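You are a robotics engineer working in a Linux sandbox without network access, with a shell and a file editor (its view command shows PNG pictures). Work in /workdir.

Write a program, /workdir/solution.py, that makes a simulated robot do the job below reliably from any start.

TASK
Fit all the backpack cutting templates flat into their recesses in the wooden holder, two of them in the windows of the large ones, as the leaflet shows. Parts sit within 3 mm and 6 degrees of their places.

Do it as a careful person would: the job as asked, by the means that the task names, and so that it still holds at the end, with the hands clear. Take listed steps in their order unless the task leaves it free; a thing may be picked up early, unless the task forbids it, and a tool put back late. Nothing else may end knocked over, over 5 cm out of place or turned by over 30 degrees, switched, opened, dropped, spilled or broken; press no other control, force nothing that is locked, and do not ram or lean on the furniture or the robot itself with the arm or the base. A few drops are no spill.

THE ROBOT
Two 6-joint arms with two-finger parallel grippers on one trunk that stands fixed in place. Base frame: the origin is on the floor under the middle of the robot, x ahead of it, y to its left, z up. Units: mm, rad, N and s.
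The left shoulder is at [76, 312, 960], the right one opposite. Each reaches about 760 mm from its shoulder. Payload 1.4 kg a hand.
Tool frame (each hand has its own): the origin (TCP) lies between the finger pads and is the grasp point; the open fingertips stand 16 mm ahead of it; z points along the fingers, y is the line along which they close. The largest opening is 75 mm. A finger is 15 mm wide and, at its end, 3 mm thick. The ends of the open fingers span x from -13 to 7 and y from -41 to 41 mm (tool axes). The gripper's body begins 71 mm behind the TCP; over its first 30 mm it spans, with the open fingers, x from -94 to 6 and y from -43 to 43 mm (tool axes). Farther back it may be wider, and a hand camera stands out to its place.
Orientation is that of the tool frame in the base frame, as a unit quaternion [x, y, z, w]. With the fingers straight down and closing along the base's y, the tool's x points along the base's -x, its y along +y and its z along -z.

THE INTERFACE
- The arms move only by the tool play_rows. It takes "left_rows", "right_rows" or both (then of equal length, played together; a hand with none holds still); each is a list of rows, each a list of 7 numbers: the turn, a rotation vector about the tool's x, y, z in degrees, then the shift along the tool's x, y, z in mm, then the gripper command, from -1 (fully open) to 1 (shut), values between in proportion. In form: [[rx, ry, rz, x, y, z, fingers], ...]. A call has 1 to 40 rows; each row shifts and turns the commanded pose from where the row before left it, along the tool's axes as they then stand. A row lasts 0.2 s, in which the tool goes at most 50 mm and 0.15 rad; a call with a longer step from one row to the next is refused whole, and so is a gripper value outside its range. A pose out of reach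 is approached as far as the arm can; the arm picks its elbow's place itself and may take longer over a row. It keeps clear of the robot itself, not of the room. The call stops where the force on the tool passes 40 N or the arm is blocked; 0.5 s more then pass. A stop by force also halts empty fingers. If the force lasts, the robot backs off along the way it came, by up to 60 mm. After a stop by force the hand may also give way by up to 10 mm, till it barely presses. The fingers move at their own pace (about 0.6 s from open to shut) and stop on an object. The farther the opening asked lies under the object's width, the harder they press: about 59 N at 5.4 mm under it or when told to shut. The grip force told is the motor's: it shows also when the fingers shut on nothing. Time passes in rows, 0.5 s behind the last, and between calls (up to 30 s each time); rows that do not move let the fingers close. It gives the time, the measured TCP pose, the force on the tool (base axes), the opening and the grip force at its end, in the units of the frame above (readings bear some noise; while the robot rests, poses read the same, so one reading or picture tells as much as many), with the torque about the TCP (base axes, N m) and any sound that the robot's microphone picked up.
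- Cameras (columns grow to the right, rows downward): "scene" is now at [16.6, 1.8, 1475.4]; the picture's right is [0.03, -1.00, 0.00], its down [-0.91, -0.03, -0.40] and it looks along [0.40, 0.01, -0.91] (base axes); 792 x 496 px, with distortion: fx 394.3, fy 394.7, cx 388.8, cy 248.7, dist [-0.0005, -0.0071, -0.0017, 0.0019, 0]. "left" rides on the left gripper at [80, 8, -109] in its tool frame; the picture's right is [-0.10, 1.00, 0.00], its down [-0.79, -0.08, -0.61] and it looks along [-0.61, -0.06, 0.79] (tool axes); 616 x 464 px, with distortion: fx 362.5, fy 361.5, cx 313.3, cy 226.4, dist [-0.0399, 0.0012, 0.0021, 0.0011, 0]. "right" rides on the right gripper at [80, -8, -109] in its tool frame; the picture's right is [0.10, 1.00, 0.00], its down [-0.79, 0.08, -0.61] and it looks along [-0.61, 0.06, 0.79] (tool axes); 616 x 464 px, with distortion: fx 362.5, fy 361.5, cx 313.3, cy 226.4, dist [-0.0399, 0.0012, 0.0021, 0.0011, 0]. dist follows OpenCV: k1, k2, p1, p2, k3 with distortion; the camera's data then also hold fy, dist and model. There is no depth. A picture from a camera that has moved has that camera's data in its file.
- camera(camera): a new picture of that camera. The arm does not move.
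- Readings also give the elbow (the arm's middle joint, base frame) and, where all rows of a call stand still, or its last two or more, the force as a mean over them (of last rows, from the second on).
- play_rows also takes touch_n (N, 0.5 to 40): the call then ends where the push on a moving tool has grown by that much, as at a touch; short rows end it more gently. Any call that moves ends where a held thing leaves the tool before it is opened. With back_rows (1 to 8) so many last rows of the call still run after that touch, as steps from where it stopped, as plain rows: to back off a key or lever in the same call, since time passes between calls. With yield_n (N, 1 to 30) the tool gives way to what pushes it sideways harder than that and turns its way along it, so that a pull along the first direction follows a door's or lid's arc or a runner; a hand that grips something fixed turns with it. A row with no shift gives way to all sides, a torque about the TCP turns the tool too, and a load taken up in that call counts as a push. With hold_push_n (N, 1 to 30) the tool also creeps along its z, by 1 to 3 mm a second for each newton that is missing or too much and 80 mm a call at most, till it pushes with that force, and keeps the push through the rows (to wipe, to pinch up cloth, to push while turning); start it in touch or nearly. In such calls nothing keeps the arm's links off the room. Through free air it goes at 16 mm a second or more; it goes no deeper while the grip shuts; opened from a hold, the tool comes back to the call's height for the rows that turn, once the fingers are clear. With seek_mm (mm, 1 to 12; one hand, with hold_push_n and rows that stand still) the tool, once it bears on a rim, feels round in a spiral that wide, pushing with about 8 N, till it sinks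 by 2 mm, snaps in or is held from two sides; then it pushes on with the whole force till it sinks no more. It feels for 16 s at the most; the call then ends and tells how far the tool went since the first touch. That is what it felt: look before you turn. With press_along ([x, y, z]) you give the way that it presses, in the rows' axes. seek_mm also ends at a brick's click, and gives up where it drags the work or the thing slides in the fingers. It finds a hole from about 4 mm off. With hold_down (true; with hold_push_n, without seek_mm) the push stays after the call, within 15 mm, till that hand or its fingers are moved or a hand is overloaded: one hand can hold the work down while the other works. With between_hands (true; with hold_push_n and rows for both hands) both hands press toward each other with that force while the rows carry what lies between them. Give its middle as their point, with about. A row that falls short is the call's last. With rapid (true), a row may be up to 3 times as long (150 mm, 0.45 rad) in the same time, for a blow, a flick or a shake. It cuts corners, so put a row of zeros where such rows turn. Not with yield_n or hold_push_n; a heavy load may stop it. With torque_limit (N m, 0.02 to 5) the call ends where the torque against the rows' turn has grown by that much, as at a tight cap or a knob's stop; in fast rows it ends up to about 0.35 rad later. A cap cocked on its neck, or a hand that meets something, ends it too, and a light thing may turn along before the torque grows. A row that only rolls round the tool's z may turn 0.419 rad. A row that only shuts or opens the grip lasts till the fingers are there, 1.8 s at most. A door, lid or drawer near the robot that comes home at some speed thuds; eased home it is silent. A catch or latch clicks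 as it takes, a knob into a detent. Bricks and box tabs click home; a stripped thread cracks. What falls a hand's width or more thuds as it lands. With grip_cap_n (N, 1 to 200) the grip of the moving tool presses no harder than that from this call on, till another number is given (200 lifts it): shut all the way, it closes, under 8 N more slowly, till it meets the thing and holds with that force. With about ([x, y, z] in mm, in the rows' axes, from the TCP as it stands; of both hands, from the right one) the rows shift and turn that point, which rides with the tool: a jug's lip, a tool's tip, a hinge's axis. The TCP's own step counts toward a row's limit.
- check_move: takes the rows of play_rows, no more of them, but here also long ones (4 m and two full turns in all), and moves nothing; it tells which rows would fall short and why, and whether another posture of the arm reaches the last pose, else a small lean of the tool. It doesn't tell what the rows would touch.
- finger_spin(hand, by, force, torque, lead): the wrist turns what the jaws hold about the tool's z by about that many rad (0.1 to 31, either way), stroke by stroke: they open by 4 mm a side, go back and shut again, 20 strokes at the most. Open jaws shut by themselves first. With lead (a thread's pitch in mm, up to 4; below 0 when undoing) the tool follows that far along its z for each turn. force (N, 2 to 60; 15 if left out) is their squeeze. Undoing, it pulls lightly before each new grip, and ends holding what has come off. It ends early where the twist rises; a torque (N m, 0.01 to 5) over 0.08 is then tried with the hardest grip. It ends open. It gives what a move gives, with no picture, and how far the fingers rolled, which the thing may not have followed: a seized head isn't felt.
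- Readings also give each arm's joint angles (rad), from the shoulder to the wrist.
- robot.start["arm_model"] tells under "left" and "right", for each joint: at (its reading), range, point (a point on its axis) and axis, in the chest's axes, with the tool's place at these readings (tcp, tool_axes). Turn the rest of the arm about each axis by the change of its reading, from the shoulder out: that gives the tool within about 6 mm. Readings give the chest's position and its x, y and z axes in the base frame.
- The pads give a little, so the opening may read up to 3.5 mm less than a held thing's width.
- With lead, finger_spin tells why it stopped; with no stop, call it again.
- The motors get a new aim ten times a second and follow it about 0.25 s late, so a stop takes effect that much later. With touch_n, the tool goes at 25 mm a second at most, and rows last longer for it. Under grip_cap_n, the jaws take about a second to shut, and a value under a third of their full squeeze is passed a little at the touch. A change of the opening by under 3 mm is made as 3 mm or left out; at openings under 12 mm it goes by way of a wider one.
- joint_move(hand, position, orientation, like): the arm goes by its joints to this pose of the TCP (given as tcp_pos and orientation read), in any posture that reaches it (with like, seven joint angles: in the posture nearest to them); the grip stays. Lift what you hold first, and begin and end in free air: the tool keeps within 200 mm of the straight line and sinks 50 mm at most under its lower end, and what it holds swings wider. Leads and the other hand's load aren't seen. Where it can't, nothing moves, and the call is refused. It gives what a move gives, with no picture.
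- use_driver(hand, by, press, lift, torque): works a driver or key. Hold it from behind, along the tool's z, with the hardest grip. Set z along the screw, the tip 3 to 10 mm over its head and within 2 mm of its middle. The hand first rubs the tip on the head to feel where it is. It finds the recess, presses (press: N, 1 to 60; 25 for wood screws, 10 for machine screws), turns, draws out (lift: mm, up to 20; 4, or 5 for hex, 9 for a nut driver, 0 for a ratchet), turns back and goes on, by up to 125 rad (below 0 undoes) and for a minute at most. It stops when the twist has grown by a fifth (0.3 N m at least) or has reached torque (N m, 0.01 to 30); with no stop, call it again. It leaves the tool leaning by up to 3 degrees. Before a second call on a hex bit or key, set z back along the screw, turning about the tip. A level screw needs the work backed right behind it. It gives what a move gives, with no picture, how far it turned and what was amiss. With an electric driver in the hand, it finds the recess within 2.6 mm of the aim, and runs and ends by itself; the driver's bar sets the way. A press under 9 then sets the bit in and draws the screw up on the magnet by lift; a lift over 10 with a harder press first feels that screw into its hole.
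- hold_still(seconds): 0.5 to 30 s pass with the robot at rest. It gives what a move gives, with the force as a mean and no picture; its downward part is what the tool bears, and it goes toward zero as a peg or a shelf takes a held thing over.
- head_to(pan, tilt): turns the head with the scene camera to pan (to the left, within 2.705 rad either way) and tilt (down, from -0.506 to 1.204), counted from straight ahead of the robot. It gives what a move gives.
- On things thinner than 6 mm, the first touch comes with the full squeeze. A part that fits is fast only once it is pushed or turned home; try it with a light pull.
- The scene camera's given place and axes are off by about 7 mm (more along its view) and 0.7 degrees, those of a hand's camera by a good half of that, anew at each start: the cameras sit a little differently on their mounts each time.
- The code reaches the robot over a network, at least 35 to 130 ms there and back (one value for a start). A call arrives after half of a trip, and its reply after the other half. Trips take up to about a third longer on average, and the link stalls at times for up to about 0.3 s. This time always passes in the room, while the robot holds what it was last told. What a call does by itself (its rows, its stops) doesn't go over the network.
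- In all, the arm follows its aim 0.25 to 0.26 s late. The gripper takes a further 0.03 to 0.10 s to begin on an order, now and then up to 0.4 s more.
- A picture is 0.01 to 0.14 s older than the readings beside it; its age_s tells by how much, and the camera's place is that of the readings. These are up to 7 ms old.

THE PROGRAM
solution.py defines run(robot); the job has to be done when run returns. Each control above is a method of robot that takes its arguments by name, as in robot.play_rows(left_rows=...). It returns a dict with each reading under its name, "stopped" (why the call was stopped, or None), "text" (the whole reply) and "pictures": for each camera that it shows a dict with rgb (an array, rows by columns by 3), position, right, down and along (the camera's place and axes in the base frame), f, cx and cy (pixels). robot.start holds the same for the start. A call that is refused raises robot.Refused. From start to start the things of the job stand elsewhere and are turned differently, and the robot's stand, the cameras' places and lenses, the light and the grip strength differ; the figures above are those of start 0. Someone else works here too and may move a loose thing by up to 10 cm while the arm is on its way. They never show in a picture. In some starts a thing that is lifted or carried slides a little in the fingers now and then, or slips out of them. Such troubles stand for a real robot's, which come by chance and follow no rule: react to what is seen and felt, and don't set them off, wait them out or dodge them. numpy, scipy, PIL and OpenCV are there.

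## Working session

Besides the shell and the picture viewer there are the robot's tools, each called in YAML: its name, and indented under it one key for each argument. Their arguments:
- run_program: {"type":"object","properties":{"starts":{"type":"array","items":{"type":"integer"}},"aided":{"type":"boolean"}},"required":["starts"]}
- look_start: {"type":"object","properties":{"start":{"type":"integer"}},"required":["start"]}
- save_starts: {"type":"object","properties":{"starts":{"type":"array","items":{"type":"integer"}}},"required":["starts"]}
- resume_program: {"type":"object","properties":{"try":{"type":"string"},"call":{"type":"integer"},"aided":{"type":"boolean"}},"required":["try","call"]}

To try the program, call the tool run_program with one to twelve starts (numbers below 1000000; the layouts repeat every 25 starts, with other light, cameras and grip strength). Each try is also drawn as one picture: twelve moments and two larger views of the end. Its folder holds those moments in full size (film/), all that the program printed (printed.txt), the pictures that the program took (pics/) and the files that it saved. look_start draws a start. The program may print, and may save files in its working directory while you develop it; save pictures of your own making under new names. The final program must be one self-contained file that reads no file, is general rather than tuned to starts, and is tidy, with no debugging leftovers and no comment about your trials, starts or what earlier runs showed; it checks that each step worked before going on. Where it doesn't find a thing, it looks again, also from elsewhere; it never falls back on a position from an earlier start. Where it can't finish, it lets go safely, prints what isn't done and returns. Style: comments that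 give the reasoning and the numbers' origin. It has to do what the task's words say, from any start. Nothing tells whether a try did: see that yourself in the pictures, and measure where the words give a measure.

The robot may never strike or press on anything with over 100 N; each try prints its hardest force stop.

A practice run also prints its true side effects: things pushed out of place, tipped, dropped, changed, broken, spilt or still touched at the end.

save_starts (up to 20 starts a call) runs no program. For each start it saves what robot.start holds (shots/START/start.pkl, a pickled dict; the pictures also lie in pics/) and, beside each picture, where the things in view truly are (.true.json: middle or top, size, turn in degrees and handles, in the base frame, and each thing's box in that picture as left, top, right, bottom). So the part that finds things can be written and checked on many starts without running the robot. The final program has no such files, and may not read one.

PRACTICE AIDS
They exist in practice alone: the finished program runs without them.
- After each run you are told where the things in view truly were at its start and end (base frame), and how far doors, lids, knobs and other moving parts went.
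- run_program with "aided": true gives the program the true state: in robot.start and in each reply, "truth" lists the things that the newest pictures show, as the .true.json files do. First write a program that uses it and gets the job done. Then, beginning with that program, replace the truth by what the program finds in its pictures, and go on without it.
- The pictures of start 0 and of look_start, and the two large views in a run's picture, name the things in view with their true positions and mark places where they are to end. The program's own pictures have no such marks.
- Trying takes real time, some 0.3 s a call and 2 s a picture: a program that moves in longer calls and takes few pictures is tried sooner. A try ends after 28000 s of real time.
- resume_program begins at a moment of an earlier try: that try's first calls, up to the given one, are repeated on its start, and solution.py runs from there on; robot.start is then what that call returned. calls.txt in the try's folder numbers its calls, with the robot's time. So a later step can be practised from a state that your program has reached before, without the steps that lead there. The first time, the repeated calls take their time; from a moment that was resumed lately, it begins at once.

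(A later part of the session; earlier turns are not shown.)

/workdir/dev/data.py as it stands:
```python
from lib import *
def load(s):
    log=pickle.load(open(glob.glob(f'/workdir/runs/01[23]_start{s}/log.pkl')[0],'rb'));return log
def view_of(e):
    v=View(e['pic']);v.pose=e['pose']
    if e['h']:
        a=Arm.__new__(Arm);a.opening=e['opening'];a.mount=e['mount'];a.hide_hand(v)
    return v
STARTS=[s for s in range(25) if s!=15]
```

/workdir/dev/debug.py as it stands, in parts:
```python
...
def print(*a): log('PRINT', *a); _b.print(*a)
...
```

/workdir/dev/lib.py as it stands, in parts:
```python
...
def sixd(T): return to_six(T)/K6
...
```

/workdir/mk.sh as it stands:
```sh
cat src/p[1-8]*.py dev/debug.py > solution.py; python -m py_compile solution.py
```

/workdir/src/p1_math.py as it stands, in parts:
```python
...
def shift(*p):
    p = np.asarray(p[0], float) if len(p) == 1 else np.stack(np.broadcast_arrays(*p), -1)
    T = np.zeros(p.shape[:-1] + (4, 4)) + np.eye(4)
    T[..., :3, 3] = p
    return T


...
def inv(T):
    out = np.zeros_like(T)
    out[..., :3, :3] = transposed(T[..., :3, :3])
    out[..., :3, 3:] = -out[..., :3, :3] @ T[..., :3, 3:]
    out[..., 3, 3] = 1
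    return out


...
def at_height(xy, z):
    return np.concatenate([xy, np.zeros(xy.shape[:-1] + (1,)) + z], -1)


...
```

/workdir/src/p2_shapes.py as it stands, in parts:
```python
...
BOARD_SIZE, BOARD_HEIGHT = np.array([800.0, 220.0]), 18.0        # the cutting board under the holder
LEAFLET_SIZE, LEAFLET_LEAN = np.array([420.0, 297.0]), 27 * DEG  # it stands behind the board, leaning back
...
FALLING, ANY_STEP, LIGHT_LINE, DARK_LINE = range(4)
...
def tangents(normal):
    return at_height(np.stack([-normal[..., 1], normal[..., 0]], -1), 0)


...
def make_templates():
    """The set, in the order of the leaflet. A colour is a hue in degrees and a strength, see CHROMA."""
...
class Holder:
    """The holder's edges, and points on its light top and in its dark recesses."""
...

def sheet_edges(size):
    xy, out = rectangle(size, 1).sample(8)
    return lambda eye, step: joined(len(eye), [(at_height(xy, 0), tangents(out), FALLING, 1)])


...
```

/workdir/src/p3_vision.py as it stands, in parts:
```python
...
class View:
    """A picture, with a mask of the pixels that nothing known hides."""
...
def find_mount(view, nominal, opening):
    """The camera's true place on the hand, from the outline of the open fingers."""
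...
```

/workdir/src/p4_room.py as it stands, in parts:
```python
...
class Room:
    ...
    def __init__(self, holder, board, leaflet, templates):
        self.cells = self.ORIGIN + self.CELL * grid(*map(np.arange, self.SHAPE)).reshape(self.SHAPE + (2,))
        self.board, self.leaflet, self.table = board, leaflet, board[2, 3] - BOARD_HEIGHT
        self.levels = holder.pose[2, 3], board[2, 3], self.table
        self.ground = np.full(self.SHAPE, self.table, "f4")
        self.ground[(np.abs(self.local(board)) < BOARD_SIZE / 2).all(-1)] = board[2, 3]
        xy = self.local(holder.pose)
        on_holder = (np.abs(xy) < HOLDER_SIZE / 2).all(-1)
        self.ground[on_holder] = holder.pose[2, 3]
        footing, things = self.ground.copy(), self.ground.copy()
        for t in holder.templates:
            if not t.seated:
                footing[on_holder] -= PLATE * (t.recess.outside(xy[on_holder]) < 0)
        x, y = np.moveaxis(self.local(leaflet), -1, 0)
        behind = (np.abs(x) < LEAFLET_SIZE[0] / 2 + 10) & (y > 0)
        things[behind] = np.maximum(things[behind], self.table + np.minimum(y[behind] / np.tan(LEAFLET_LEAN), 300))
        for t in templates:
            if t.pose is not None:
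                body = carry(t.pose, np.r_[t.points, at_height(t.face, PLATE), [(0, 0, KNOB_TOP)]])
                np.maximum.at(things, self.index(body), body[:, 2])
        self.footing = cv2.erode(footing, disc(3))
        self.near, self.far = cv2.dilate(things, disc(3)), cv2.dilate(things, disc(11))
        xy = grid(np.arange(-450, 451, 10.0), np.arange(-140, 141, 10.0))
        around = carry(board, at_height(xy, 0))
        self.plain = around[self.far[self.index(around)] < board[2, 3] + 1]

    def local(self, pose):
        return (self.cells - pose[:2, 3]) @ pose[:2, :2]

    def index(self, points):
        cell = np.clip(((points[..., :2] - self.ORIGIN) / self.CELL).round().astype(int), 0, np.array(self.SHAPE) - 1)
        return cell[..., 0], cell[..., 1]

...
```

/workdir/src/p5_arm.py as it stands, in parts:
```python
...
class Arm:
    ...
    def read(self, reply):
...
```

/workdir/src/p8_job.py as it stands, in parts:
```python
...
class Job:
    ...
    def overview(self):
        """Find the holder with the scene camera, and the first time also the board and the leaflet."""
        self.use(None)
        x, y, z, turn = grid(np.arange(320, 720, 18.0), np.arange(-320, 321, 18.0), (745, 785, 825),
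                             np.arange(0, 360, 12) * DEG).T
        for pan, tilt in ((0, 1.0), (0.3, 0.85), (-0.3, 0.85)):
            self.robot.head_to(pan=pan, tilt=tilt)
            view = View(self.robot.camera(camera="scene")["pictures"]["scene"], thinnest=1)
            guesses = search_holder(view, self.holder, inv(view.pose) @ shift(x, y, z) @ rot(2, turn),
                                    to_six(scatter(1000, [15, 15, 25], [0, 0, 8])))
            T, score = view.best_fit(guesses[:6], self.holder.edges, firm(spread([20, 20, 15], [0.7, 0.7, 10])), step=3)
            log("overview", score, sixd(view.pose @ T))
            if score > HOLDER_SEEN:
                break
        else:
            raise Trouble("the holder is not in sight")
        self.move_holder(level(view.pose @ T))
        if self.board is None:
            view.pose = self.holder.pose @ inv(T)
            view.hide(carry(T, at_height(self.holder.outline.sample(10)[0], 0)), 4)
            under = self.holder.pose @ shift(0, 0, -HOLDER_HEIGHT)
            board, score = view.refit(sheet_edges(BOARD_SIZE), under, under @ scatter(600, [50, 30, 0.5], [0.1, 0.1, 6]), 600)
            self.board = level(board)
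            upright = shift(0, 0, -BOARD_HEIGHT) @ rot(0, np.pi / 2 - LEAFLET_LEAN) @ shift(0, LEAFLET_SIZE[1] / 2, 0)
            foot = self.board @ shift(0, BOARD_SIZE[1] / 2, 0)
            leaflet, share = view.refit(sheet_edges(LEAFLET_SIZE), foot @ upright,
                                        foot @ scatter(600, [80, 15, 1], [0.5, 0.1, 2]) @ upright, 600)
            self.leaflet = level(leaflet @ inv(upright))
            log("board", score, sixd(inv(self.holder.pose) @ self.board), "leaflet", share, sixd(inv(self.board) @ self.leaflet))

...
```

```bash
cd /workdir; cat >> dev/lib.py <<'E'
def log(*a): pass
E
cat > dev/y5.py <<'E'
from data import *
import lib,multiprocessing as mp
cv2.setNumThreads(1)
def work(s):
    L=load(s);out=[];lib.log=lambda *a:out.append(a)
    class R:
        def head_to(s,**k): pass
        def camera(s,**k): return dict(pictures=dict(scene=L[0]['pic']))
    j=Job.__new__(Job);j.robot=R();j.templates=make_templates();j.holder=Holder(j.templates);j.board=j.busy=None;t0=time.time();j.overview()
    o=f'{s} {time.time()-t0:.0f}s h {out[0][1]:.2f} {sixd(inv(L[0]["holder"])@j.holder.pose)[[0,1,2,5]].round(1)} b {out[-1][1]:.2f} {out[-1][2][[0,1,2,5]].round(1)} l {out[-1][4]:.2f} {out[-1][5][[0,1,5]].round(0)}'
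    for i0 in (1,11):
        M=[]
        for i in range(i0,i0+4):
            e=L[i];nom=e['mount']@shift(2,-2,3);m,sc=find_mount(View(e['pic']),nom,e['opening']);M.append(np.r_[sc,sixd(inv(e['mount'])@m)[:3]])
        M=np.array(M);o+=f' m {M[:,0].min():.2f} {np.median(M[:,1:],0).round(1)} {np.ptp(M[:,1:],axis=0).max():.1f}'
    return o
if __name__=='__main__':
    for r in mp.Pool(2).map(work,STARTS): print(r)
E
export OMP_NUM_THREADS=1 OPENBLAS_NUM_THREADS=1; time python dev/y5.py
```

```text
0 7s h 0.92 [-0.  0. -0. -0.] b 0.49 [-71.4 -68.8 -18.   -0.1] l 0.12 [ -8. 133.   1.] m 0.78 [-0.1 -0.   0.1] 0.4 m 0.75 [ 0.2 -0.1  0.3] 0.3
1 6s h 0.91 [ 0. -0. -0. -0.] b 0.50 [-72.  -66.9 -18.   -0.1] l 0.12 [ 88. 135.   2.] m 0.80 [-0.2  0.1 -0.1] 0.3 m 0.57 [ 0.1 -0.   0.4] 0.4
2 7s h 0.85 [-0. -0.  0. -0.] b 0.44 [ 33.2 -72.6 -18.    0. ] l 0.11 [-24. 106.   0.] m 0.64 [-0.1  0.2 -0. ] 0.3 m 0.69 [-0.   0.1 -0. ] 0.2
3 11s h 0.86 [ 0.  0. -0.  0.] b 0.45 [ 13.1 -27.  -18.1  -0.1] l 0.27 [-185.  138.   -1.] m 0.82 [-0.2  0.   0.1] 0.2 m 0.83 [ 0.1 -0.1  0.3] 0.2
4 6s h 0.88 [-0.   0.  -0.1 -0. ] b 0.39 [ 34.5 -26.6 -18.   -0.4] l 0.22 [-218.  136.   -0.] m 0.78 [-0.2  0.2  0.2] 0.4 m 0.81 [ 0.  -0.1  0.1] 0.3
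5 7s h 0.92 [ 0. -0.  0. -0.] b 0.49 [  8.2 -68.8 -18.    0. ] l 0.12 [134. 134.  -0.] m 0.80 [-0.2  0.3  0. ] 0.3 m 0.74 [ 0.1 -0.1  0.1] 0.3
6 7s h 0.91 [-0.  -0.   0.1  0. ] b 0.45 [133.4 -25.9 -18.1  -0.1] l 0.25 [-206.  135.    0.] m 0.83 [-0.2  0.   0. ] 0.3 m 0.76 [ 0.2 -0.1  0.4] 0.6
7 16s h 0.88 [-0. -0.  0.  0.] b 0.43 [-52.9 -65.8 -17.9  -0. ] l 0.12 [192. 131.  -1.] m 0.82 [-0.1  0.2 -0. ] 0.3 m 0.70 [ 0.1 -0.1  0.2] 0.4
8 10s h 0.88 [-0. -0.  0.  0.] b 0.46 [-27.9 -69.  -18.   -0.1] l 0.12 [265. 115.   0.] m 0.80 [-0.2  0.2  0. ] 0.5 m 0.75 [0.2 0.  0.2] 0.2
9 7s h 0.90 [ 0.  0. -0. -0.] b 0.35 [  8.9 -28.7 -17.9  -0. ] l 0.27 [-193.  140.   -1.] m 0.80 [-0.1  0.   0.1] 0.3 m 0.85 [ 0.1 -0.   0.1] 0.3
10 15s h 0.94 [-0. -0.  0.  0.] b 0.46 [ 12.9 -23.6 -18.1  -0.2] l 0.27 [-175.  133.    0.] m 0.80 [-0.1  0.1 -0. ] 0.3 m 0.72 [0.  0.  0.2] 0.4
11 14s h 0.88 [ 0. -0. -0.  0.] b 0.45 [  9.5 -69.5 -18.   -0. ] l 0.12 [235. 113.   0.] m 0.76 [0.  0.  0.1] 0.3 m 0.77 [0.1 0.  0.1] 0.6
12 7s h 0.89 [-0. -0.  0.  0.] b 0.49 [ 14.  -27.1 -18.   -0. ] l 0.24 [-196.  138.   -0.] m 0.82 [0. 0. 0.] 0.4 m 0.86 [0.2 0.1 0.2] 0.2
13 7s h 0.88 [-0.  0. -0. -0.] b 0.43 [-72.4 -71.3 -18.1   0.1] l 0.13 [-117.   76.    1.] m 0.84 [-0.2 -0.  -0. ] 0.2 m 0.77 [ 0.1 -0.   0.3] 0.4
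14 8s h 0.87 [-0.   0.  -0.1 -0. ] b 0.40 [-83.3 -72.3 -18.1   0.2] l 0.18 [-290.   90.   -1.] m 0.82 [-0.2  0.1  0. ] 0.2 m 0.77 [0.2 0.  0.1] 0.2
16 7s h 0.89 [-0. -0. -0. -0.] b 0.48 [-28.9 -68.8 -18.   -0.1] l 0.10 [ 83. 118.  -1.] m 0.79 [-0.2  0.   0.1] 0.3 m 0.68 [-0.  -0.2  0.2] 0.2
17 10s h 0.87 [ 0. -0.  0.  0.] b 0.45 [  8. -27. -18.  -0.] l 0.26 [-192.  138.   -0.] m 0.83 [-0.1  0.4 -0. ] 0.3 m 0.75 [0.1 0.  0.3] 0.3
18 7s h 0.87 [ 0. -0.  0.  0.] b 0.42 [-83.3 -71.6 -18.1  -0. ] l 0.19 [-290.  104.   -1.] m 0.72 [-0.1  0.   0. ] 0.4 m 0.78 [-0.1 -0.1  0.1] 0.2
19 7s h 0.89 [-0. -0.  0. -0.] b 0.46 [-29.2 -25.3 -18.   -0.2] l 0.24 [-132.  135.   -0.] m 0.82 [ 0.1  0.1 -0.1] 0.3 m 0.63 [ 0.2  0.  -0. ] 0.4
20 9s h 0.91 [-0.  0. -0.  0.] b 0.50 [-81.3 -69.3 -18.1  -0. ] l 0.20 [-290.   99.   -1.] m 0.82 [-0.2  0.  -0. ] 0.4 m 0.71 [ 0.  -0.3  0.1] 0.3
21 8s h 0.90 [ 0. -0. -0. -0.] b 0.50 [-35.2 -69.4 -17.8  -0. ] l 0.10 [170. 117.  -1.] m 0.72 [-0.1  0.1 -0. ] 0.6 m 0.67 [0.2 0.1 0.2] 0.3
22 9s h 0.89 [ 0.  0. -0. -0.] b 0.47 [-88.4 -66.6 -18.   -0. ] l 0.12 [ 52. 132.   1.] m 0.78 [-0.1 -0.   0.1] 0.3 m 0.71 [0.1 0.  0.2] 0.5
23 11s h 0.89 [-0. -0. -0. -0.] b 0.47 [-28.  -69.2 -18.1  -0. ] l 0.12 [ 50. 135.   1.] m 0.79 [-0.1 -0.  -0. ] 0.3 m 0.65 [ 0.  -0.1  0.3] 0.3
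24 12s h 0.91 [-0. -0.  0. -0.] b 0.46 [ 13.8 -24.3 -17.9  -0.1] l 0.26 [-86. 134.  -0.] m 0.76 [-0.1 -0.1  0.1] 0.3 m 0.69 [ 0.1 -0.1  0.1] 0.2
real	2m44.330s
user	3m24.465s
sys	0m7.450s
```

```bash
cd /workdir; python - <<'E'
p='/workdir/src/p2_shapes.py';s=open(p).read()
s=s.replace('''def sheet_edges(size):
''','''def sheet_edges(size):
    """The outline of a light rectangle on a darker ground."""
''').replace("[(at_height(xy, 0), tangents(out), FALLING, 1)])","[(at_height(xy, 0), tangents(-out), FALLING, 1)])");open(p,'w').write(s)
p='/workdir/dev/y5.py';s=open(p).read()
s=s.replace("for i0 in (1,11):","for i0 in ():").replace("print(r)","print(r[r.index(' b '):],end=';')");open(p,'w').write(s)
E
export OMP_NUM_THREADS=1 OPENBLAS_NUM_THREADS=1; time python dev/y5.py
```

```text
 b 0.65 [  1.  -15.1 -18.1  -0.2] l 0.60 [ 31. 137.   0.]; b 0.75 [  1.1 -15.4 -17.7  -0.2] l 0.62 [ 39. 137.   1.]; b 0.72 [  0.3 -17.1 -17.6  -0.2] l 0.63 [ 39. 138.   0.]; b 0.59 [  0.1 -15.9 -17.8  -0.1] l 0.67 [ 33. 136.  -0.]; b 0.76 [  0.3 -15.3 -17.9  -0.1] l 0.65 [ 33. 135.  -0.]; b 0.75 [  0.6 -15.1 -17.9   0. ] l 0.61 [ 40. 136.   0.]; b 0.73 [  0.3 -15.1 -17.7   0. ] l 0.66 [ 34. 136.   0.]; b 0.68 [  0.6 -16.1 -18.   -0.2] l 0.62 [ 32. 139.   1.]; b 0.74 [ -0.2 -16.4 -17.9  -0.3] l 0.63 [ 43. 139.   1.]; b 0.68 [  0.4 -16.2 -17.8  -0.2] l 0.62 [ 32. 138.   0.]; b 0.84 [  0.6 -15.3 -17.8  -0.2] l 0.62 [ 32. 136.   0.]; b 0.80 [  0.3 -15.5 -17.8  -0.1] l 0.62 [ 32. 138.   0.]; b 0.71 [  0.3 -16.8 -18.   -0.2] l 0.62 [ 32. 139.   0.]; b 0.75 [  0.5 -16.  -17.9  -0. ] l 0.62 [ 32. 137.   0.]; b 0.65 [ -0.  -16.1 -17.9  -0.5] l 0.59 [ 39. 138.   1.]; b 0.71 [  0.1 -16.  -17.8  -0.2] l 0.61 [ 40. 138.  -0.]; b 0.68 [  0.5 -15.8 -18.   -0. ] l 0.61 [ 32. 137.   0.]; b 0.68 [  0.1 -16.8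 -17.6  -0.1] l 0.62 [ 39. 138.   0.]; b 0.76 [  0.2 -15.8 -17.8  -0.1] l 0.65 [ 39. 137.   0.]; b 0.75 [  1.  -15.5 -17.8  -0.1] l 0.58 [ 39. 137.   1.]; b 0.81 [  1.2 -15.8 -17.6  -0.2] l 0.58 [ 38. 137.   0.]; b 0.75 [ -0.4 -15.7 -17.9  -0.1] l 0.63 [ 34. 138.   0.]; b 0.67 [  1.1 -15.4 -17.7  -0.3] l 0.60 [ 39. 138.   1.]; b 0.80 [  0.7 -15.5 -17.7  -0.1] l 0.58 [ 40. 137.   0.];
real	2m17.941s
user	2m30.836s
sys	0m4.710s
```

```bash
cd /workdir; python - <<'E'
p='/workdir/src/p4_room.py';s=open(p).read()
s=s.replace('''        x, y = np.moveaxis(self.local(leaflet), -1, 0)
        behind = (np.abs(x) < LEAFLET_SIZE[0] / 2 + 10) & (y > 0)
''','''        # The leaflet is known only from the scene camera, so it gets a margin of 15 to 20 mm.
        x, y = np.moveaxis(self.local(leaflet) + [0, 20], -1, 0)
        behind = (np.abs(x) < LEAFLET_SIZE[0] / 2 + 15) & (y > 0)
''');open(p,'w').write(s)
p='/workdir/src/p8_job.py';s=open(p).read()
s=s.replace("foot = self.board @ shift(0, BOARD_SIZE[1] / 2, 0)","foot = self.board @ shift(0, BOARD_SIZE[1] / 2 + 25, 0)");open(p,'w').write(s)
E
sh mk.sh
```

```text
(no output)
```

run_program:
  starts: [15,4,9,19]
  aided: true

```text
start 15: the program ran to its end; ended at 849 s after 396 calls; force stops 0; side effects: none; picture: runs/014_start15/film.png
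truly, at the start (base frame, mm): back panel template middle [514.0, 142.0, 780.0], turned 90.0 degrees; front panel template middle [514.0, -322.0, 780.0], turned -96.0 degrees; left gusset template middle [519.0, -408.0, 780.0], turned 90.0 degrees; right gusset template middle [335.0, 27.0, 762.0], turned 174.0 degrees; left strap template middle [599.0, 332.0, 762.0], turned -103.0 degrees; right strap template middle [513.0, -485.0, 780.0], turned -69.0 degrees; bag floor template middle [400.0, 245.0, 780.0], turned 90.0 degrees; side pocket template middle [400.0, -315.0, 780.0], turned 0.0 degrees; handle template middle [388.0, 157.0, 780.0], turned -140.0 degrees; front pocket template middle [400.0, -390.0, 780.0], turned 180.0 degrees; lash patch template middle [409.0, -489.0, 780.0], turned 177.0 degrees
truly, at the end (base frame, mm): back panel template middle [509.0, -42.0, 792.0], turned -90.0 degrees; front panel template middle [509.0, -138.0, 792.0], turned -90.0 degrees; left gusset template middle [508.0, 24.0, 792.0], turned -90.0 degrees; right gusset template middle [507.0, -205.0, 792.0], turned -90.0 degrees; left strap template middle [508.0, 64.0, 792.0], turned -89.0 degrees; right strap template middle [506.0, -244.0, 792.0], turned -90.0 degrees; bag floor template middle [425.0, -90.0, 792.0], turned -90.0 degrees; side pocket template middle [425.0, 15.0, 792.0], turned -90.0 degrees; handle template middle [425.0, -201.0, 792.0], turned 89.0 degrees; front pocket template middle [489.0, -138.0, 792.0], turned -90.0 degrees; lash patch template middle [530.0, -42.0, 792.0], turned 180.0 degrees
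handle: the fingers missed it
All templates are in place.

start 4: the program ran to its end; ended at 1952 s after 934 calls; force stops 1, the hardest at 40 N; side effects: none; picture: runs/014_start4/film.png
truly, at the start (base frame, mm): back panel template middle [564.0, 142.0, 780.0], turned 90.0 degrees; front panel template middle [564.0, -322.0, 780.0], turned -96.0 degrees; left gusset template middle [569.0, -408.0, 780.0], turned 90.0 degrees; right gusset template middle [637.0, 243.0, 777.0], turned 49.0 degrees; left strap template middle [549.0, 371.0, 762.0], turned 44.0 degrees; right strap template middle [557.0, -502.0, 776.0], turned 29.0 degrees; bag floor template middle [455.0, 228.0, 780.0], turned -115.0 degrees; side pocket template middle [390.0, -198.0, 769.0], turned -90.0 degrees; handle template middle [456.0, 155.0, 780.0], turned -10.0 degrees; front pocket template middle [433.0, -310.0, 780.0], turned -64.0 degrees; lash patch template middle [432.0, -519.0, 760.0], turned -159.0 degrees
truly, at the end (base frame, mm): back panel template middle [558.0, -69.0, 792.0], turned -88.0 degrees; front panel template middle [560.0, -165.0, 792.0], turned -87.0 degrees; left gusset template middle [555.0, -3.0, 792.0], turned -88.0 degrees; right gusset template middle [562.0, -232.0, 792.0], turned -88.0 degrees; left strap template middle [553.0, 37.0, 792.0], turned -88.0 degrees; right strap template middle [561.0, -271.0, 792.0], turned -88.0 degrees; bag floor template middle [475.0, -120.0, 792.0], turned -87.0 degrees; side pocket template middle [472.0, -15.0, 792.0], turned -88.0 degrees; handle template middle [479.0, -229.0, 792.0], turned -88.0 degrees; front pocket template middle [541.0, -166.0, 792.0], turned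 -87.0 degrees; lash patch template middle [579.0, -68.0, 792.0], turned -177.0 degrees
front pocket: the right arm stopped: stopped in row 4 (right hand): the held thing left the tool; the commanded pose is now the measured one
left gusset: it lies otherwise than thought
handle: the holder was sought anew, 29 mm from its place
All templates are in place.

start 9: the program ran to its end; ended at 1718 s after 710 calls; force stops 0; side effects: none; picture: runs/014_start9/film.png
truly, at the start (base frame, mm): back panel template middle [614.0, 142.0, 780.0], turned 90.0 degrees; front panel template middle [614.0, -322.0, 780.0], turned -96.0 degrees; left gusset template middle [460.0, -407.0, 780.0], turned -3.0 degrees; right gusset template middle [617.0, 228.0, 780.0], turned -85.0 degrees; left strap template middle [487.0, 349.0, 771.0], turned 161.0 degrees; right strap template middle [630.0, -481.0, 780.0], turned 24.0 degrees; bag floor template middle [500.0, 245.0, 780.0], turned 90.0 degrees; side pocket template middle [446.0, -199.0, 773.0], turned -61.0 degrees; handle template middle [435.0, 149.0, 765.0], turned 109.0 degrees; front pocket template middle [524.0, -360.0, 780.0], turned -85.0 degrees; lash patch template middle [442.0, -478.0, 767.0], turned -57.0 degrees
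truly, at the end (base frame, mm): back panel template middle [610.0, -42.0, 792.0], turned -90.0 degrees; front panel template middle [610.0, -139.0, 792.0], turned -90.0 degrees; left gusset template middle [610.0, 24.0, 792.0], turned -90.0 degrees; right gusset template middle [609.0, -205.0, 792.0], turned -90.0 degrees; left strap template middle [610.0, 63.0, 792.0], turned -90.0 degrees; right strap template middle [608.0, -244.0, 792.0], turned -90.0 degrees; bag floor template middle [527.0, -90.0, 792.0], turned -91.0 degrees; side pocket template middle [527.0, 14.0, 792.0], turned -90.0 degrees; handle template middle [435.0, 151.0, 762.0], turned 101.0 degrees; front pocket template middle [592.0, -139.0, 792.0], turned -90.0 degrees; lash patch template middle [631.0, -42.0, 792.0], turned 90.0 degrees
handle: no grasp reaches it
handle: no grasp reaches it
handle: no grasp reaches it
handle: no grasp reaches it
handle: no grasp reaches it
handle: no grasp reaches it
handle: no grasp reaches it
handle: no grasp reaches it
handle: no grasp reaches it
handle: no grasp reaches it
handle: no grasp reaches it
handle: no grasp reaches it
handle: no grasp reaches it
handle: no grasp reaches it
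handle: no grasp reaches it
handle: no grasp reaches it
handle: no grasp reaches it
handle: no grasp reaches it
handle: no grasp reaches it
handle: no grasp reaches it
handle: no grasp reaches it
handle: no grasp reaches it
handle: no grasp reaches it
handle: no grasp reaches it
handle: no grasp reaches it
handle: no grasp reaches it
handle: no grasp reaches it
handle: no grasp reaches it
handle: no grasp reaches it
handle: no grasp reaches it
handle: no grasp reaches it
handle: no grasp reaches it
handle: no grasp reaches it
handle: no grasp reaches it
handle: no grasp reaches it
handle: no grasp reaches it
handle: no grasp reaches it
handle: no grasp reaches it
handle: no grasp reaches it
handle: no grasp reaches it
handle: no grasp reaches it
Not in place: handle

start 19: the program ran to its end; ended at 1417 s after 674 calls; force stops 0; side effects: none; picture: runs/014_start19/film.png
truly, at the start (base frame, mm): back panel template middle [514.0, 292.0, 780.0], turned 90.0 degrees; front panel template middle [514.0, -172.0, 780.0], turned -96.0 degrees; left gusset template middle [519.0, -258.0, 780.0], turned 90.0 degrees; right gusset template middle [517.0, 378.0, 780.0], turned -85.0 degrees; left strap template middle [409.0, 496.0, 762.0], turned -126.0 degrees; right strap template middle [515.0, -318.0, 780.0], turned 90.0 degrees; bag floor template middle [395.0, 380.0, 780.0], turned 141.0 degrees; side pocket template middle [400.0, -165.0, 780.0], turned 0.0 degrees; handle template middle [406.0, 305.0, 780.0], turned -10.0 degrees; front pocket template middle [414.0, -226.0, 780.0], turned 170.0 degrees; lash patch template middle [416.0, -366.0, 760.0], turned -168.0 degrees; template holder middle [482.0, 60.0, 777.0], turned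 -90.0 degrees; grey project board middle [468.0, 60.0, 759.0], turned -90.0 degrees; leaflet middle [681.0, 25.0, 883.0], turned -90.0 degrees
truly, at the end (base frame, mm): back panel template middle [511.0, 105.0, 792.0], turned -90.0 degrees; front panel template middle [512.0, 9.0, 792.0], turned -89.0 degrees; left gusset template middle [511.0, 172.0, 792.0], turned -89.0 degrees; right gusset template middle [511.0, -58.0, 792.0], turned -89.0 degrees; left strap template middle [510.0, 211.0, 792.0], turned -89.0 degrees; right strap template middle [510.0, -97.0, 792.0], turned -89.0 degrees; bag floor template middle [428.0, 57.0, 792.0], turned -90.0 degrees; side pocket template middle [428.0, 161.0, 792.0], turned -90.0 degrees; handle template middle [428.0, -54.0, 792.0], turned -90.0 degrees; front pocket template middle [492.0, 8.0, 792.0], turned -89.0 degrees; lash patch template middle [532.0, 104.0, 792.0], turned 90.0 degrees
left strap: it lies otherwise than thought
All templates are in place.
```

```bash
cd /workdir; for s in 15 4 9 19; do tail -1 runs/014_start$s/out.txt; done; grep -v "survey\|mount" runs/014_start15/out.txt | cut -c1-210 | head -120
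```

```text
[396 849s p118] real 1432.1409466266632 cpu 155.881332757
[934 1952s p263] real 2993.3827831745148 cpu 354.079955619
[710 1718s p220] real 2454.685008764267 cpu 421.323961686
[674 1417s p192] real 2255.055962085724 cpu 244.798277768
[4 3s p1] overview 0.8790853547506078 [487.58 -94.99 787.62  -0.5    0.3  -89.48]
[4 3s p1] board 0.7400758104202136 [  0.33 -15.72 -17.97   0.     0.    -0.05] leaflet 0.6126184850045668 [ 32.39 138.41   0.03   0.     0.     0.26]
[6 16s p2]   wide holder 0.18178703968828364 0.8438927723601889
[6 16s p2]   holder 0.84 [-12.36 -18.51  -2.86  -0.54   1.54  -2.32]
[8 21s p3]   holder 0.81 [-3.62  1.69 -3.17  0.27  0.71  0.04]
[10 26s p4]   holder 0.89 [ 3.09 -0.78  1.17 -0.14 -0.33 -0.16]
[12 30s p5]   holder 0.77 [ 2.87  2.83 -3.37 -0.09 -0.07  0.16]
[14 33s p6]   holder 0.86 [-1.81  0.08 -0.27 -0.31 -0.01  0.25]
[14 33s p6] calibrated left [-0.42  0.49  0.96 -1.49 -0.64  1.41] [-2.24 -8.57  0.55]
[17 44s p7]   holder 0.8 [-12.56  -0.77   3.22   0.93   2.05  -1.44]
[19 48s p8]   holder 0.74 [ 1.44 -0.25 -0.87 -0.29 -0.06 -0.42]
[21 54s p9]   holder 0.77 [0.69 0.78 0.46 0.27 0.47 0.05]
[23 58s p10]   holder 0.65 [-3.91  1.57  1.54  0.2   0.69 -0.09]
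[25 61s p11]   holder 0.8 [ 1.08 -2.1  -0.24 -0.1   0.08  0.01]
[25 61s p11] calibrated right [ 0.48  0.    1.24  0.77  1.69 -1.05] [15.36 -5.61  3.61]
[53 174s p24]   study side pocket 0.66 (array([ 405.12, -320.03,  770.97]), 0)
[53 174s p24] pick front panel right 1.1 pitch 0 12.0 0
[55 179s p25]   again 0.8 [ 1.03  1.49  0.79 -0.23 -0.55 -0.42] 0 False
[58 184s p25]   grip [-0.21  0.66 -0.4  -0.14  0.14  0.17] 11.6
[60 186s p26]   held [0.61, 0.61] [-0.39  0.18  0.14  0.15 -0.03  0.07] 11.6
[62 190s p27]   held [0.61, 0.61] [-0.32 -0.02  0.57  0.41  0.17  0.15] 11.6
[62 190s p27]   holder 0.69 [-2.79  0.18  1.18  0.22 -0.12  0.01]
[67 196s p28]   held [0.67, 0.67] [-0.13 -0.1   0.19 -0.44  0.22 -0.18] 11.6
[67 196s p28]   holder 0.62 [-2.72  0.04  1.99  0.16  0.14  0.14]
[67 196s p28]   ready [ 0.26 -0.82  8.78 -0.48 -0.   -0.28] 1.0
[72 202s p29]   held [0.68, 0.68] [ 0.08 -0.01 -0.12 -0.13 -0.   -0.07] 11.6
[72 202s p29]   holder 0.63 [-3.05  0.1   1.83  0.1   0.08  0.13]
[72 202s p29]   ready [ 0.4  -0.07  7.89 -0.25  0.01 -0.16] 0.5
[74 205s p30]   held [0.66, 0.66] [ 0.05  0.06 -0.03  0.05 -0.16  0.01] 11.6
[74 205s p30]   holder 0.64 [-3.04  0.05  1.28  0.16  0.08  0.22]
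[74 205s p30]   down [ 0.75  0.34 -0.05  0.1  -0.17 -0.07] -0.49
[78 209s p31]   holder 0.76 [-2.83 -0.28  0.97  0.15 -0.04  0.13]
[78 209s p31]   inspect front panel 0.83 0.83 marks 0.91 [ 0.57  0.55 -0.02 -0.21  0.04 -0.11] [ 0.6   0.55 -0.07 -0.34  0.07 -0.18] -0.34
[78 209s p31] pick back panel left 5.3 pitch 0 12.0 1
[81 222s p32]   again 0.69 [-1.3  -3.56  1.86 -0.74 -0.53 -0.32] 0.7 [-1.23 -3.62  2.15 -0.96 -0.79 -0.28]
[85 230s p32]   grip [-0.48 -0.28 -0.82  0.26 -0.03  0.16] 11.6
[87 232s p33]   held [0.7, 0.7] [-0.72  0.34 -0.04 -0.11  0.06  0.19] 11.6
[87 232s p33] set down [-92.   -59.    17.97   0.     0.     0.  ] 0
[89 241s p34]   held [0.6, 0.6] [ 0.2   0.05 -0.25 -0.07 -0.92 -0.06] 11.6
[94 249s p34] pick back panel right 1.0 pitch 0 12.0 0
[97 261s p35]   again 0.47 [-5.62 -0.51  0.73  0.38  0.49  0.37] 0.47 [-5.65 -0.51  0.69  0.31  0.65  0.3 ]
[101 270s p35]   grip [ 0.75  0.42  0.99 -0.04  0.16  0.09] 11.6
[103 272s p36]   held [0.51, 0.51] [ 0.55 -0.34  0.74  0.51  0.03 -0.15] 11.6
[105 275s p37]   held [0.52, 0.52] [ 0.25  0.53  0.5   0.4  -0.84 -0.16] 11.6
[105 275s p37]   holder 0.71 [ 0.86  1.26  1.62  0.21  0.1  -0.18]
[110 281s p38]   held [0.57, 0.57] [-0.01 -0.28 -0.32  0.55 -0.18  0.15] 11.6
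[110 281s p38]   holder 0.71 [0.06 1.34 1.97 0.26 0.24 0.09]
[110 281s p38]   ready [ 0.18 -0.36  9.23  0.54 -0.3   0.03] 0.4
[112 284s p39]   held [0.52, 0.51] [-0.03  0.42  0.24 -0.15  0.29 -0.01] 11.6
[112 284s p39]   holder 0.72 [ 0.41  1.52  1.22  0.26  0.28 -0.07]
[112 284s p39]   down [-0.46 -0.26  1.65 -0.16  0.41  0.05] 1.05
[113 302s p39]   seek ]
[114 302s p40]   held [0.57, 0.58] [-0.14 -0.8   0.4  -0.77  0.56 -0.29] 11.6
[114 302s p40]   holder 0.72 [-1.2   0.73 -0.25  0.13  0.38  0.03]
[114 302s p40]   down [-0.4   0.24 -0.35  1.79  0.79 -0.61] -0.04
[118 306s p41]   holder 0.77 [-0.25  1.    1.4   0.18  0.26 -0.04]
[118 306s p41]   inspect back panel 0.63 0.63 marks 0.82 [-0.16  0.6   0.33 -0.05  0.26  0.05] [ 0.12  0.52  1.49 -0.72 -0.33  0.2 ] -0.17
[118 306s p41] pick lash patch right 1.5 pitch -7 12.0 0
[121 316s p42]   again 0.55 [ 0.36 -2.72 -1.71  0.11 -0.11 -0.  ] 0.58 [-0.18 -1.72 -4.35  3.29  1.07  0.38]
[126 327s p42]   grip [-0.49  0.61 -0.3  -0.24  0.    0.02] 11.2
[128 330s p43]   held [0.6, 0.63] [ 0.1  -1.08 -1.21 -0.66 -0.09  0.31] 11.2
[130 335s p44]   held [0.67, 0.67] [-0.04 -0.13  0.13  0.06  0.06 -0.35] 11.2
[130 335s p44]   holder 0.75 [-4.    0.88  1.7   0.17  0.12  0.19]
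[130 335s p44]   host 0.77 [ 0.15  0.51  0.06  0.01 -0.02  0.17]
[135 341s p45]   held [0.67, 0.67] [-0.    0.2  -0.25  0.32  0.06  0.08] 11.2
[135 341s p45]   holder 0.71 [-3.07  0.74  1.75 -0.    0.06  0.09]
[135 341s p45]   host 0.84 [ 0.14  0.57  0.1   0.   -0.03  0.18]
[135 341s p45]   ready [ 0.57  0.25  9.38  0.33 -0.07  0.12] 0.7
[137 343s p46]   held [0.4, 0.48] [-0.19  1.7  -2.58  4.67  0.39 -0.21] 11.2
[137 343s p46]   holder 0.72 [-3.55  0.81  1.9   0.14  0.17  0.06]
[137 343s p46]   host 0.82 [ 0.11  0.32  0.01 -0.   -0.02  0.25]
[137 343s p46]   down [ 0.67  1.44 -1.31  4.42  0.05 -0.33] 0.18
[141 348s p47]   holder 0.81 [-3.32  1.65  2.41  0.2   0.11  0.04]
[141 348s p47]   host 0.79 [ 0.15  0.46  0.09  0.01 -0.01  0.16]
[141 348s p47]   inspect lash patch 0.72 0.74 marks 0.58 [ 0.89  0.1   0.21  0.07 -0.07 -0.3 ] [ 0.97 -0.18  1.01  0.32  0.07 -0.34] 0.08
[141 348s p47] pick front pocket right 0.8 pitch 0 12.0 0
[143 353s p48]   again 0.62 [ 0.59  1.26  2.15 -0.08  0.29 -0.01] 0.63 [ 0.65  1.32  2.31 -0.01  0.23  0.02]
[147 361s p48]   grip [-0.03 -1.22 -0.43  0.11 -0.16 -0.06] 11.4
[149 363s p49]   held [0.51, 0.51] [-0.52 -0.08 -0.34 -0.29  0.48 -0.66] 11.4
[151 367s p50]   held [0.51, 0.53] [ 0.46  0.24  0.48  0.27 -0.54  0.12] 11.4
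[151 367s p50]   holder 0.78 [-0.63  0.09  1.29  0.13  0.06  0.24]
[151 367s p50]   host 0.67 [ 0.19  0.56  0.01 -0.    0.01  0.03]
[156 373s p51]   held [0.54, 0.55] [ 0.32  0.1   0.76 -0.   -0.3   0.27] 11.4
[156 373s p51]   holder 0.78 [0.83 0.63 1.02 0.1  0.03 0.08]
[156 373s p51]   host 0.63 [0.19 0.56 0.02 0.01 0.01 0.01]
[156 373s p51]   ready [ 0.42 -0.97  9.08 -0.23 -0.5   0.66] 1.4
[160 378s p52]   held [0.57, 0.58] [-0.12 -0.04  0.09  0.19 -0.17  0.27] 11.4
[160 378s p52]   holder 0.78 [-0.44  0.36  1.35  0.17  0.03  0.19]
[160 378s p52]   host 0.64 [ 0.19  0.62 -0.    0.01  0.01  0.  ]
[160 378s p52]   ready [ 1.15 -0.03  9.09  0.16 -0.28  0.21] 1.2
[165 384s p53]   held [0.56, 0.56] [ 0.24  0.15  0.33  0.09 -0.15  0.06] 11.4
[165 384s p53]   holder 0.78 [-0.19  0.66  1.19  0.13  0.09  0.16]
[165 384s p53]   host 0.64 [0.17 0.6  0.   0.01 0.02 0.04]
[165 384s p53]   ready [ 0.83 -0.59 10.01  0.14 -0.24 -0.2 ] 1.1
[167 386s p54]   held [0.47, 0.49] [-0.2   0.03  0.13 -0.06  0.48 -0.33] 11.4
[167 386s p54]   holder 0.77 [0.72 0.95 0.97 0.07 0.17 0.05]
[167 386s p54]   host 0.56 [ 0.2   0.35  0.03 -0.    0.01 -0.01]
[167 386s p54]   down [ 0.21 -0.12  1.16  0.01  0.22 -0.37] -0.27
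[171 391s p55]   holder 0.79 [ 1.29  1.84  1.28  0.16  0.07 -0.04]
[171 391s p55]   host 0.59 [ 0.25  0.23  0.05 -0.   -0.    0.02]
[171 391s p55]   inspect front pocket 0.64 0.65 marks 0.56 [-0.03 -0.61  0.17 -0.   -0.1  -0.04] [ 0.13 -0.48  0.54  0.13 -0.42  0.06] -0.3
[171 391s p55] pick left gusset right 2.4 pitch 23 12.0 0
[173 399s p56]   again 0.77 [-3.51 -1.18 -0.03  0.17  0.06  0.07] 0 False
[178 407s p56]   grip [-0.38  1.24 -0.2  -0.22  0.19  0.12] 11.1
[180 409s p57]   held [0.72, 0.71] [ 1.41 -0.69 -0.87  0.05 -0.07 -0.12] 11.1
[182 417s p58]   held [0.61, 0.62] [-0.24 -0.05 -0.2  -0.3   0.13  0.18] 11.1
[182 417s p58]   holder 0.66 [-3.57  0.59  1.08  0.32  0.41  0.29]
[187 423s p59]   held [0.73, 0.71] [ 0.53  0.29  0.22  0.11 -0.73 -0.07] 11.1
[187 423s p59]   holder 0.58 [-2.35  1.2   1.6   0.09  0.64  0.09]
[187 423s p59]   ready [ 0.25 -0.69  7.    0.17 -0.98  0.06] 0.8
[189 425s p60]   held [0.59, 0.62] [-1.05 -0.25 -0.48  0.2  -0.31 -0.11] 11.1
[189 425s p60]   wide holder 0.28485243590835163 0.5784972945487883
[189 425s p60]   holder 0.58 [-1.75  1.34  1.19  0.29  0.56 -0.1 ]
[189 425s p60]   down [-1.92  0.26  3.44  0.17 -0.29  0.04] 5.59
[190 444s p60]   seek ]
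[191 444s p61]   held [0.59, 0.61] [ 1.28 -0.53  0.76 -1.09 -2.05 -0.66] 11.3
[191 444s p61]   holder 0.57 [-3.39  0.29 -0.47  0.24  0.34  0.17]
[191 444s p61]   down [-1.4   0.57 -0.3   1.1   0.26 -1.78] -0.25
[195 450s p62]   holder 0.65 [-1.38  1.4   0.46  0.24  0.47 -0.06]
[195 450s p62]   inspect left gusset 0.71 0.73 marks 0.8 [ 0.17 -0.37  0.3   0.26  0.16 -0.65] [ 0.98 -0.53  0.8   0.25 -0.02 -0.7 ] -0.16
```

```bash
cd /workdir; cat > dev/s.py <<'E'
import sys,re,glob
for d in sys.argv[1:]:
  for f in sorted(glob.glob(f'/workdir/runs/{d}*/out.txt')):
    o=f.split('/')[-2]+':'
    for l in open(f):
        m=re.match(r'\[(\d+) (\d+)s p(\d+)\]\s+(\w+)(.*)',l)
        if not m: continue
        c,t,p,k,r=m.groups();w=r.split()
        if k=='pick': n=re.match(r' (.*) (left|right) ([\d.]+) pitch (-?\d+) ([\d.]+) (\d+)',r).groups();o+=f'\n p{p} {t}s {n[0]} {n[1][0].upper()}{n[3]}'+(f' lean{n[5]}' if int(n[5])>4 else '')+(' edge' if n[4]!='12.0' else '')+':'
        elif k=='ready': o+=f' r{w[-1]}'
        elif k=='down': o+=f' D{float(w[-1]):.1f}'
        elif k=='seek': o+=' SEEK'
        elif k=='set': o+=f' set{w[-1]}'
        elif k=='inspect': o+=f' I{float(w[-1]):.1f}'
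        elif k=='study': o+=' st'
        elif k=='find': o+=' f'
        elif k=='PRINT': o+=f' <{r.strip()[:50]}>' if r.strip()[:50] not in o[-60:] else ''
        elif k=='STOP': o+=f' STOP@{c}'
        elif k=='real': o+=f' END {t}s p{p} real {float(w[0]):.0f} cpu {float(w[2]):.0f}'
    print(o)
E
python dev/s.py 014
```

```text
014_start15: st
 p24 174s front panel R0: r1.0 r0.5 D-0.5 I-0.3
 p31 209s back panel L0: set0
 p34 249s back panel R0: r0.4 D1.1 SEEK D-0.0 I-0.2
 p41 306s lash patch R-7: r0.7 D0.2 I0.1
 p47 348s front pocket R0: r1.4 r1.2 r1.1 D-0.3 I-0.3
 p55 391s left gusset R23: r0.8 D5.6 SEEK D-0.2 I-0.2
 p62 450s right gusset R0: r0.4 D0.3 I0.1
 p68 478s left strap L23: r0.8 D-0.1 I-0.0
 p74 514s right strap R0: r3.5 r0.7 D0.3 I0.4
 p81 558s handle R23: <handle: the fingers missed it>
 p82 578s handle R23: r2.0 r0.6 D-0.4 I-0.4
 p89 617s side pocket R0: r1.0 r2.5 r1.5 D0.8 SEEK D-0.0 I-0.1
 p98 678s bag floor L-15: r1.3 r1.6 r1.8 D1.2 SEEK D0.1 I-0.5 I-0.5 I-0.6 I-0.3 I-0.5 I0.1 I-0.1 I-0.0 I-0.2 I-0.4 I-0.0 I-0.5 <All templates are in place.> END 849s p118 real 1432 cpu 156
014_start19: st st st st st
 p28 220s front panel R30: r0.4 D-0.0 I0.1
 p34 254s back panel L0: r1.7 r0.6 D0.0 I-0.1
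 p41 302s lash patch R90 lean112 edge: set38
 p44 343s lash patch L0: r1.7 r1.0 r1.6 D1.9 SEEK D2.2 r1.5 r1.4 r1.8 D2.2 SEEK D1.8 r1.9 r1.5 r0.4 D1.7 SEEK D1.5 set0
 p66 518s lash patch L0: r1.8 r1.2 r2.1 D2.1 SEEK D2.0 r1.5 r1.8 r0.8 D1.2 SEEK D1.7 r1.5 r1.3 r0.7 D1.8 SEEK D1.5 set0
 p88 684s lash patch L0: r0.8 D1.7 SEEK D0.6 I0.5
 p95 738s front pocket R-7: r1.1 r0.5 D-0.3 I-0.4
 p102 782s left gusset R0: set0
 p105 812s left gusset L0: r1.6 r0.8 D6.7 SEEK D6.7 r1.2 r1.5 r1.0 D0.3 I-0.1
 p118 899s right gusset L23: r3.1 r1.7 r1.3 D-0.1 I-0.1 st st st st st
 p131 984s left strap L105 lean117: set118
 p134 1017s left strap L90 lean118: <left strap: it lies otherwise than thought> st st st
 p138 1039s left strap L82 lean94: set29
 p141 1077s left strap L0: r1.4 r1.4 r0.7 D-0.2 I-0.3
 p149 1123s right strap R0: r0.6 r1.8 r1.2 D-0.3 I-0.4
 p157 1177s handle L0: r0.7 D6.0 STOP@575 SEEK D0.5 I-0.5
 p164 1227s side pocket L-22: r2.3 r1.6 r2.1 D-0.2 I0.2
 p172 1278s bag floor L0: r1.4 r2.1 r0.7 D0.9 SEEK D0.2 I-0.2 I-0.1 I-0.1 I0.1 I-0.3 I-0.0 I-0.1 I-0.0 I-0.2 I-0.3 I0.1 I-0.3 <All templates are in place.> END 1417s p192 real 2255 cpu 245
014_start4: st st st st st st st
 p30 248s front panel R-7: r1.1 r0.5 r2.2 D0.1 I0.1
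 p38 297s back panel L30: set0
 p41 335s back panel R-7: r2.1 r1.1 r1.7 D2.5 SEEK D-0.3 I0.3
 p50 410s lash patch R90 lean115: set33
 p53 451s lash patch R23: r1.1 r2.3 r0.2 D7.2 SEEK D13.0 r1.7 r1.3 r0.8 D17.2 SEEK D30.5 r1.7 r1.6 r1.1 D9.9 SEEK D17.5 set5
 p75 616s lash patch R23: r1.9 r1.3 r0.8 D12.6 SEEK D19.3 r1.7 r1.4 r1.3 D5.3 SEEK D8.1 r1.4 r1.2 r0.7 D6.9 SEEK D8.9 set4
 p97 773s lash patch R30: r1.7 r2.3 r0.4 D7.6 SEEK D17.4 r2.1 r4.2 r0.5 D11.6 SEEK D23.1 r1.1 r2.7 r1.7 D13.5 SEEK D18.9 set5
 p119 934s lash patch R30: r2.0 r1.1 r1.7 D8.4 SEEK D0.2 STOP@445 I-0.1
 p128 1000s front pocket R0: STOP@458 <front pocket: the right arm stopped: stopped in ro> st st st
 p134 1041s front pocket R0: r1.9 r3.0 r1.8 D-0.1 I-0.2
 p142 1094s left gusset R15: <left gusset: it lies otherwise than thought> st
 p144 1105s left gusset R30: r2.4 r4.8 r1.9 D9.7 SEEK D28.1 r2.7 r2.1 r2.1 D10.6 SEEK D11.0 r2.0 r4.0 r2.6 D13.3 SEEK D5.3 set4
 p166 1291s left gusset R30: r4.0 r3.5 r2.7 D7.3 STOP@613 SEEK D0.1 I-0.3
 p175 1344s right gusset L53 lean23: set0
 p178 1384s right gusset R0: r2.4 r0.6 D-0.3 I-0.3
 p185 1430s left strap L30: r2.6 r2.9 r2.2 D0.2 I-0.4
 p193 1479s right strap R-15 lean21:
 p194 1492s right strap R0: set0
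 p197 1521s right strap R0: r2.7 r1.8 r1.4 D0.1 I-0.1
 p205 1564s handle R30: r1.4 r1.8 r1.4 D4.5 SEEK D19.8 r8.6 r11.2 r1.8 D16.0 STOP@793 SEEK <handle: the holder was sought anew, 29 mm from its> set0
 p221 1703s handle R0: r0.3 D-0.1 I-0.3 f f f f f st st
 p234 1761s side pocket R0: r2.0 r2.1 r1.0 D2.1 SEEK D-0.0 I0.0
 p243 1827s bag floor L30: r1.1 r1.7 r1.5 D8.4 STOP@902 SEEK D-0.3 I-0.2 I-0.1 I-0.4 I-0.3 I-0.1 I-0.0 I-0.5 I-0.0 I-0.1 I-0.2 I0.1 I-0.3 <All templates are in place.> END 1952s p263 real 2993 cpu 354
014_start9: st st st st st st st st
 p31 248s front panel R30: r3.0 r2.5 r0.6 D-0.1 I-0.3
 p39 297s back panel L38: set0
 p42 337s back panel R30: r2.2 r2.2 r1.1 D-0.1 I-0.5
 p50 396s lash patch R38 lean51: r0.9 r1.6 r1.2 D0.3 I0.4
 p58 449s front pocket R23: r2.3 r2.4 r0.6 D-0.6 I-0.7
 p66 493s left gusset R38: set0
 p69 525s left gusset L30: r3.5 r0.8 D8.2 SEEK D8.1 r11.3 r3.8 r2.1 D1.4 SEEK D1.0 r1.6 r0.5 D0.9 SEEK D22.5 set4
 p89 682s left gusset L30: r2.4 r1.8 r2.2 D0.7 SEEK D1.9 r3.5 r1.3 r1.1 D6.7 SEEK D-0.4 I-0.0
 p104 782s right gusset L38: set1
 p107 810s right gusset R30: r1.6 r0.7 D-0.1 I-0.0
 p114 856s left strap L0 lean13: set0
 p117 890s left strap L30: r0.8 D-0.2 I-0.1
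 p123 918s right strap R38: set0
 p126 953s right strap R-15: r0.9 r1.0 r0.6 D-0.1 I-0.1 st st st st st st st st st st st st f st st st st f st st st st f st st st st <handle: no grasp reaches it> f st st f f f f st st
 p170 1261s side pocket R-22 lean39: r2.0 r2.0 r1.8 D1.6 SEEK D-0.3 I0.5
 p179 1326s bag floor L38: set0
 p182 1362s bag floor R0: r2.0 r2.5 r1.5 D0.1 I-0.1 I-0.3 I-0.4 I-0.3 I-0.1 I0.1 I0.0 I-0.1 I0.4 I-0.3 I-0.4 <handle: no grasp reaches it> I-0.3 I-0.3 I-0.2 I-0.1 I0.1 I-0.0 I-0.1 I0.2 I-0.2 I-0.4 <handle: no grasp reaches it> I-0.3 I-0.3 I-0.4 I-0.1 I0.0 I-0.1 I-0.1 I0.1 I-0.3 I-0.4 <Not in place: handle> END 1718s p220 real 2455 cpu 421
```

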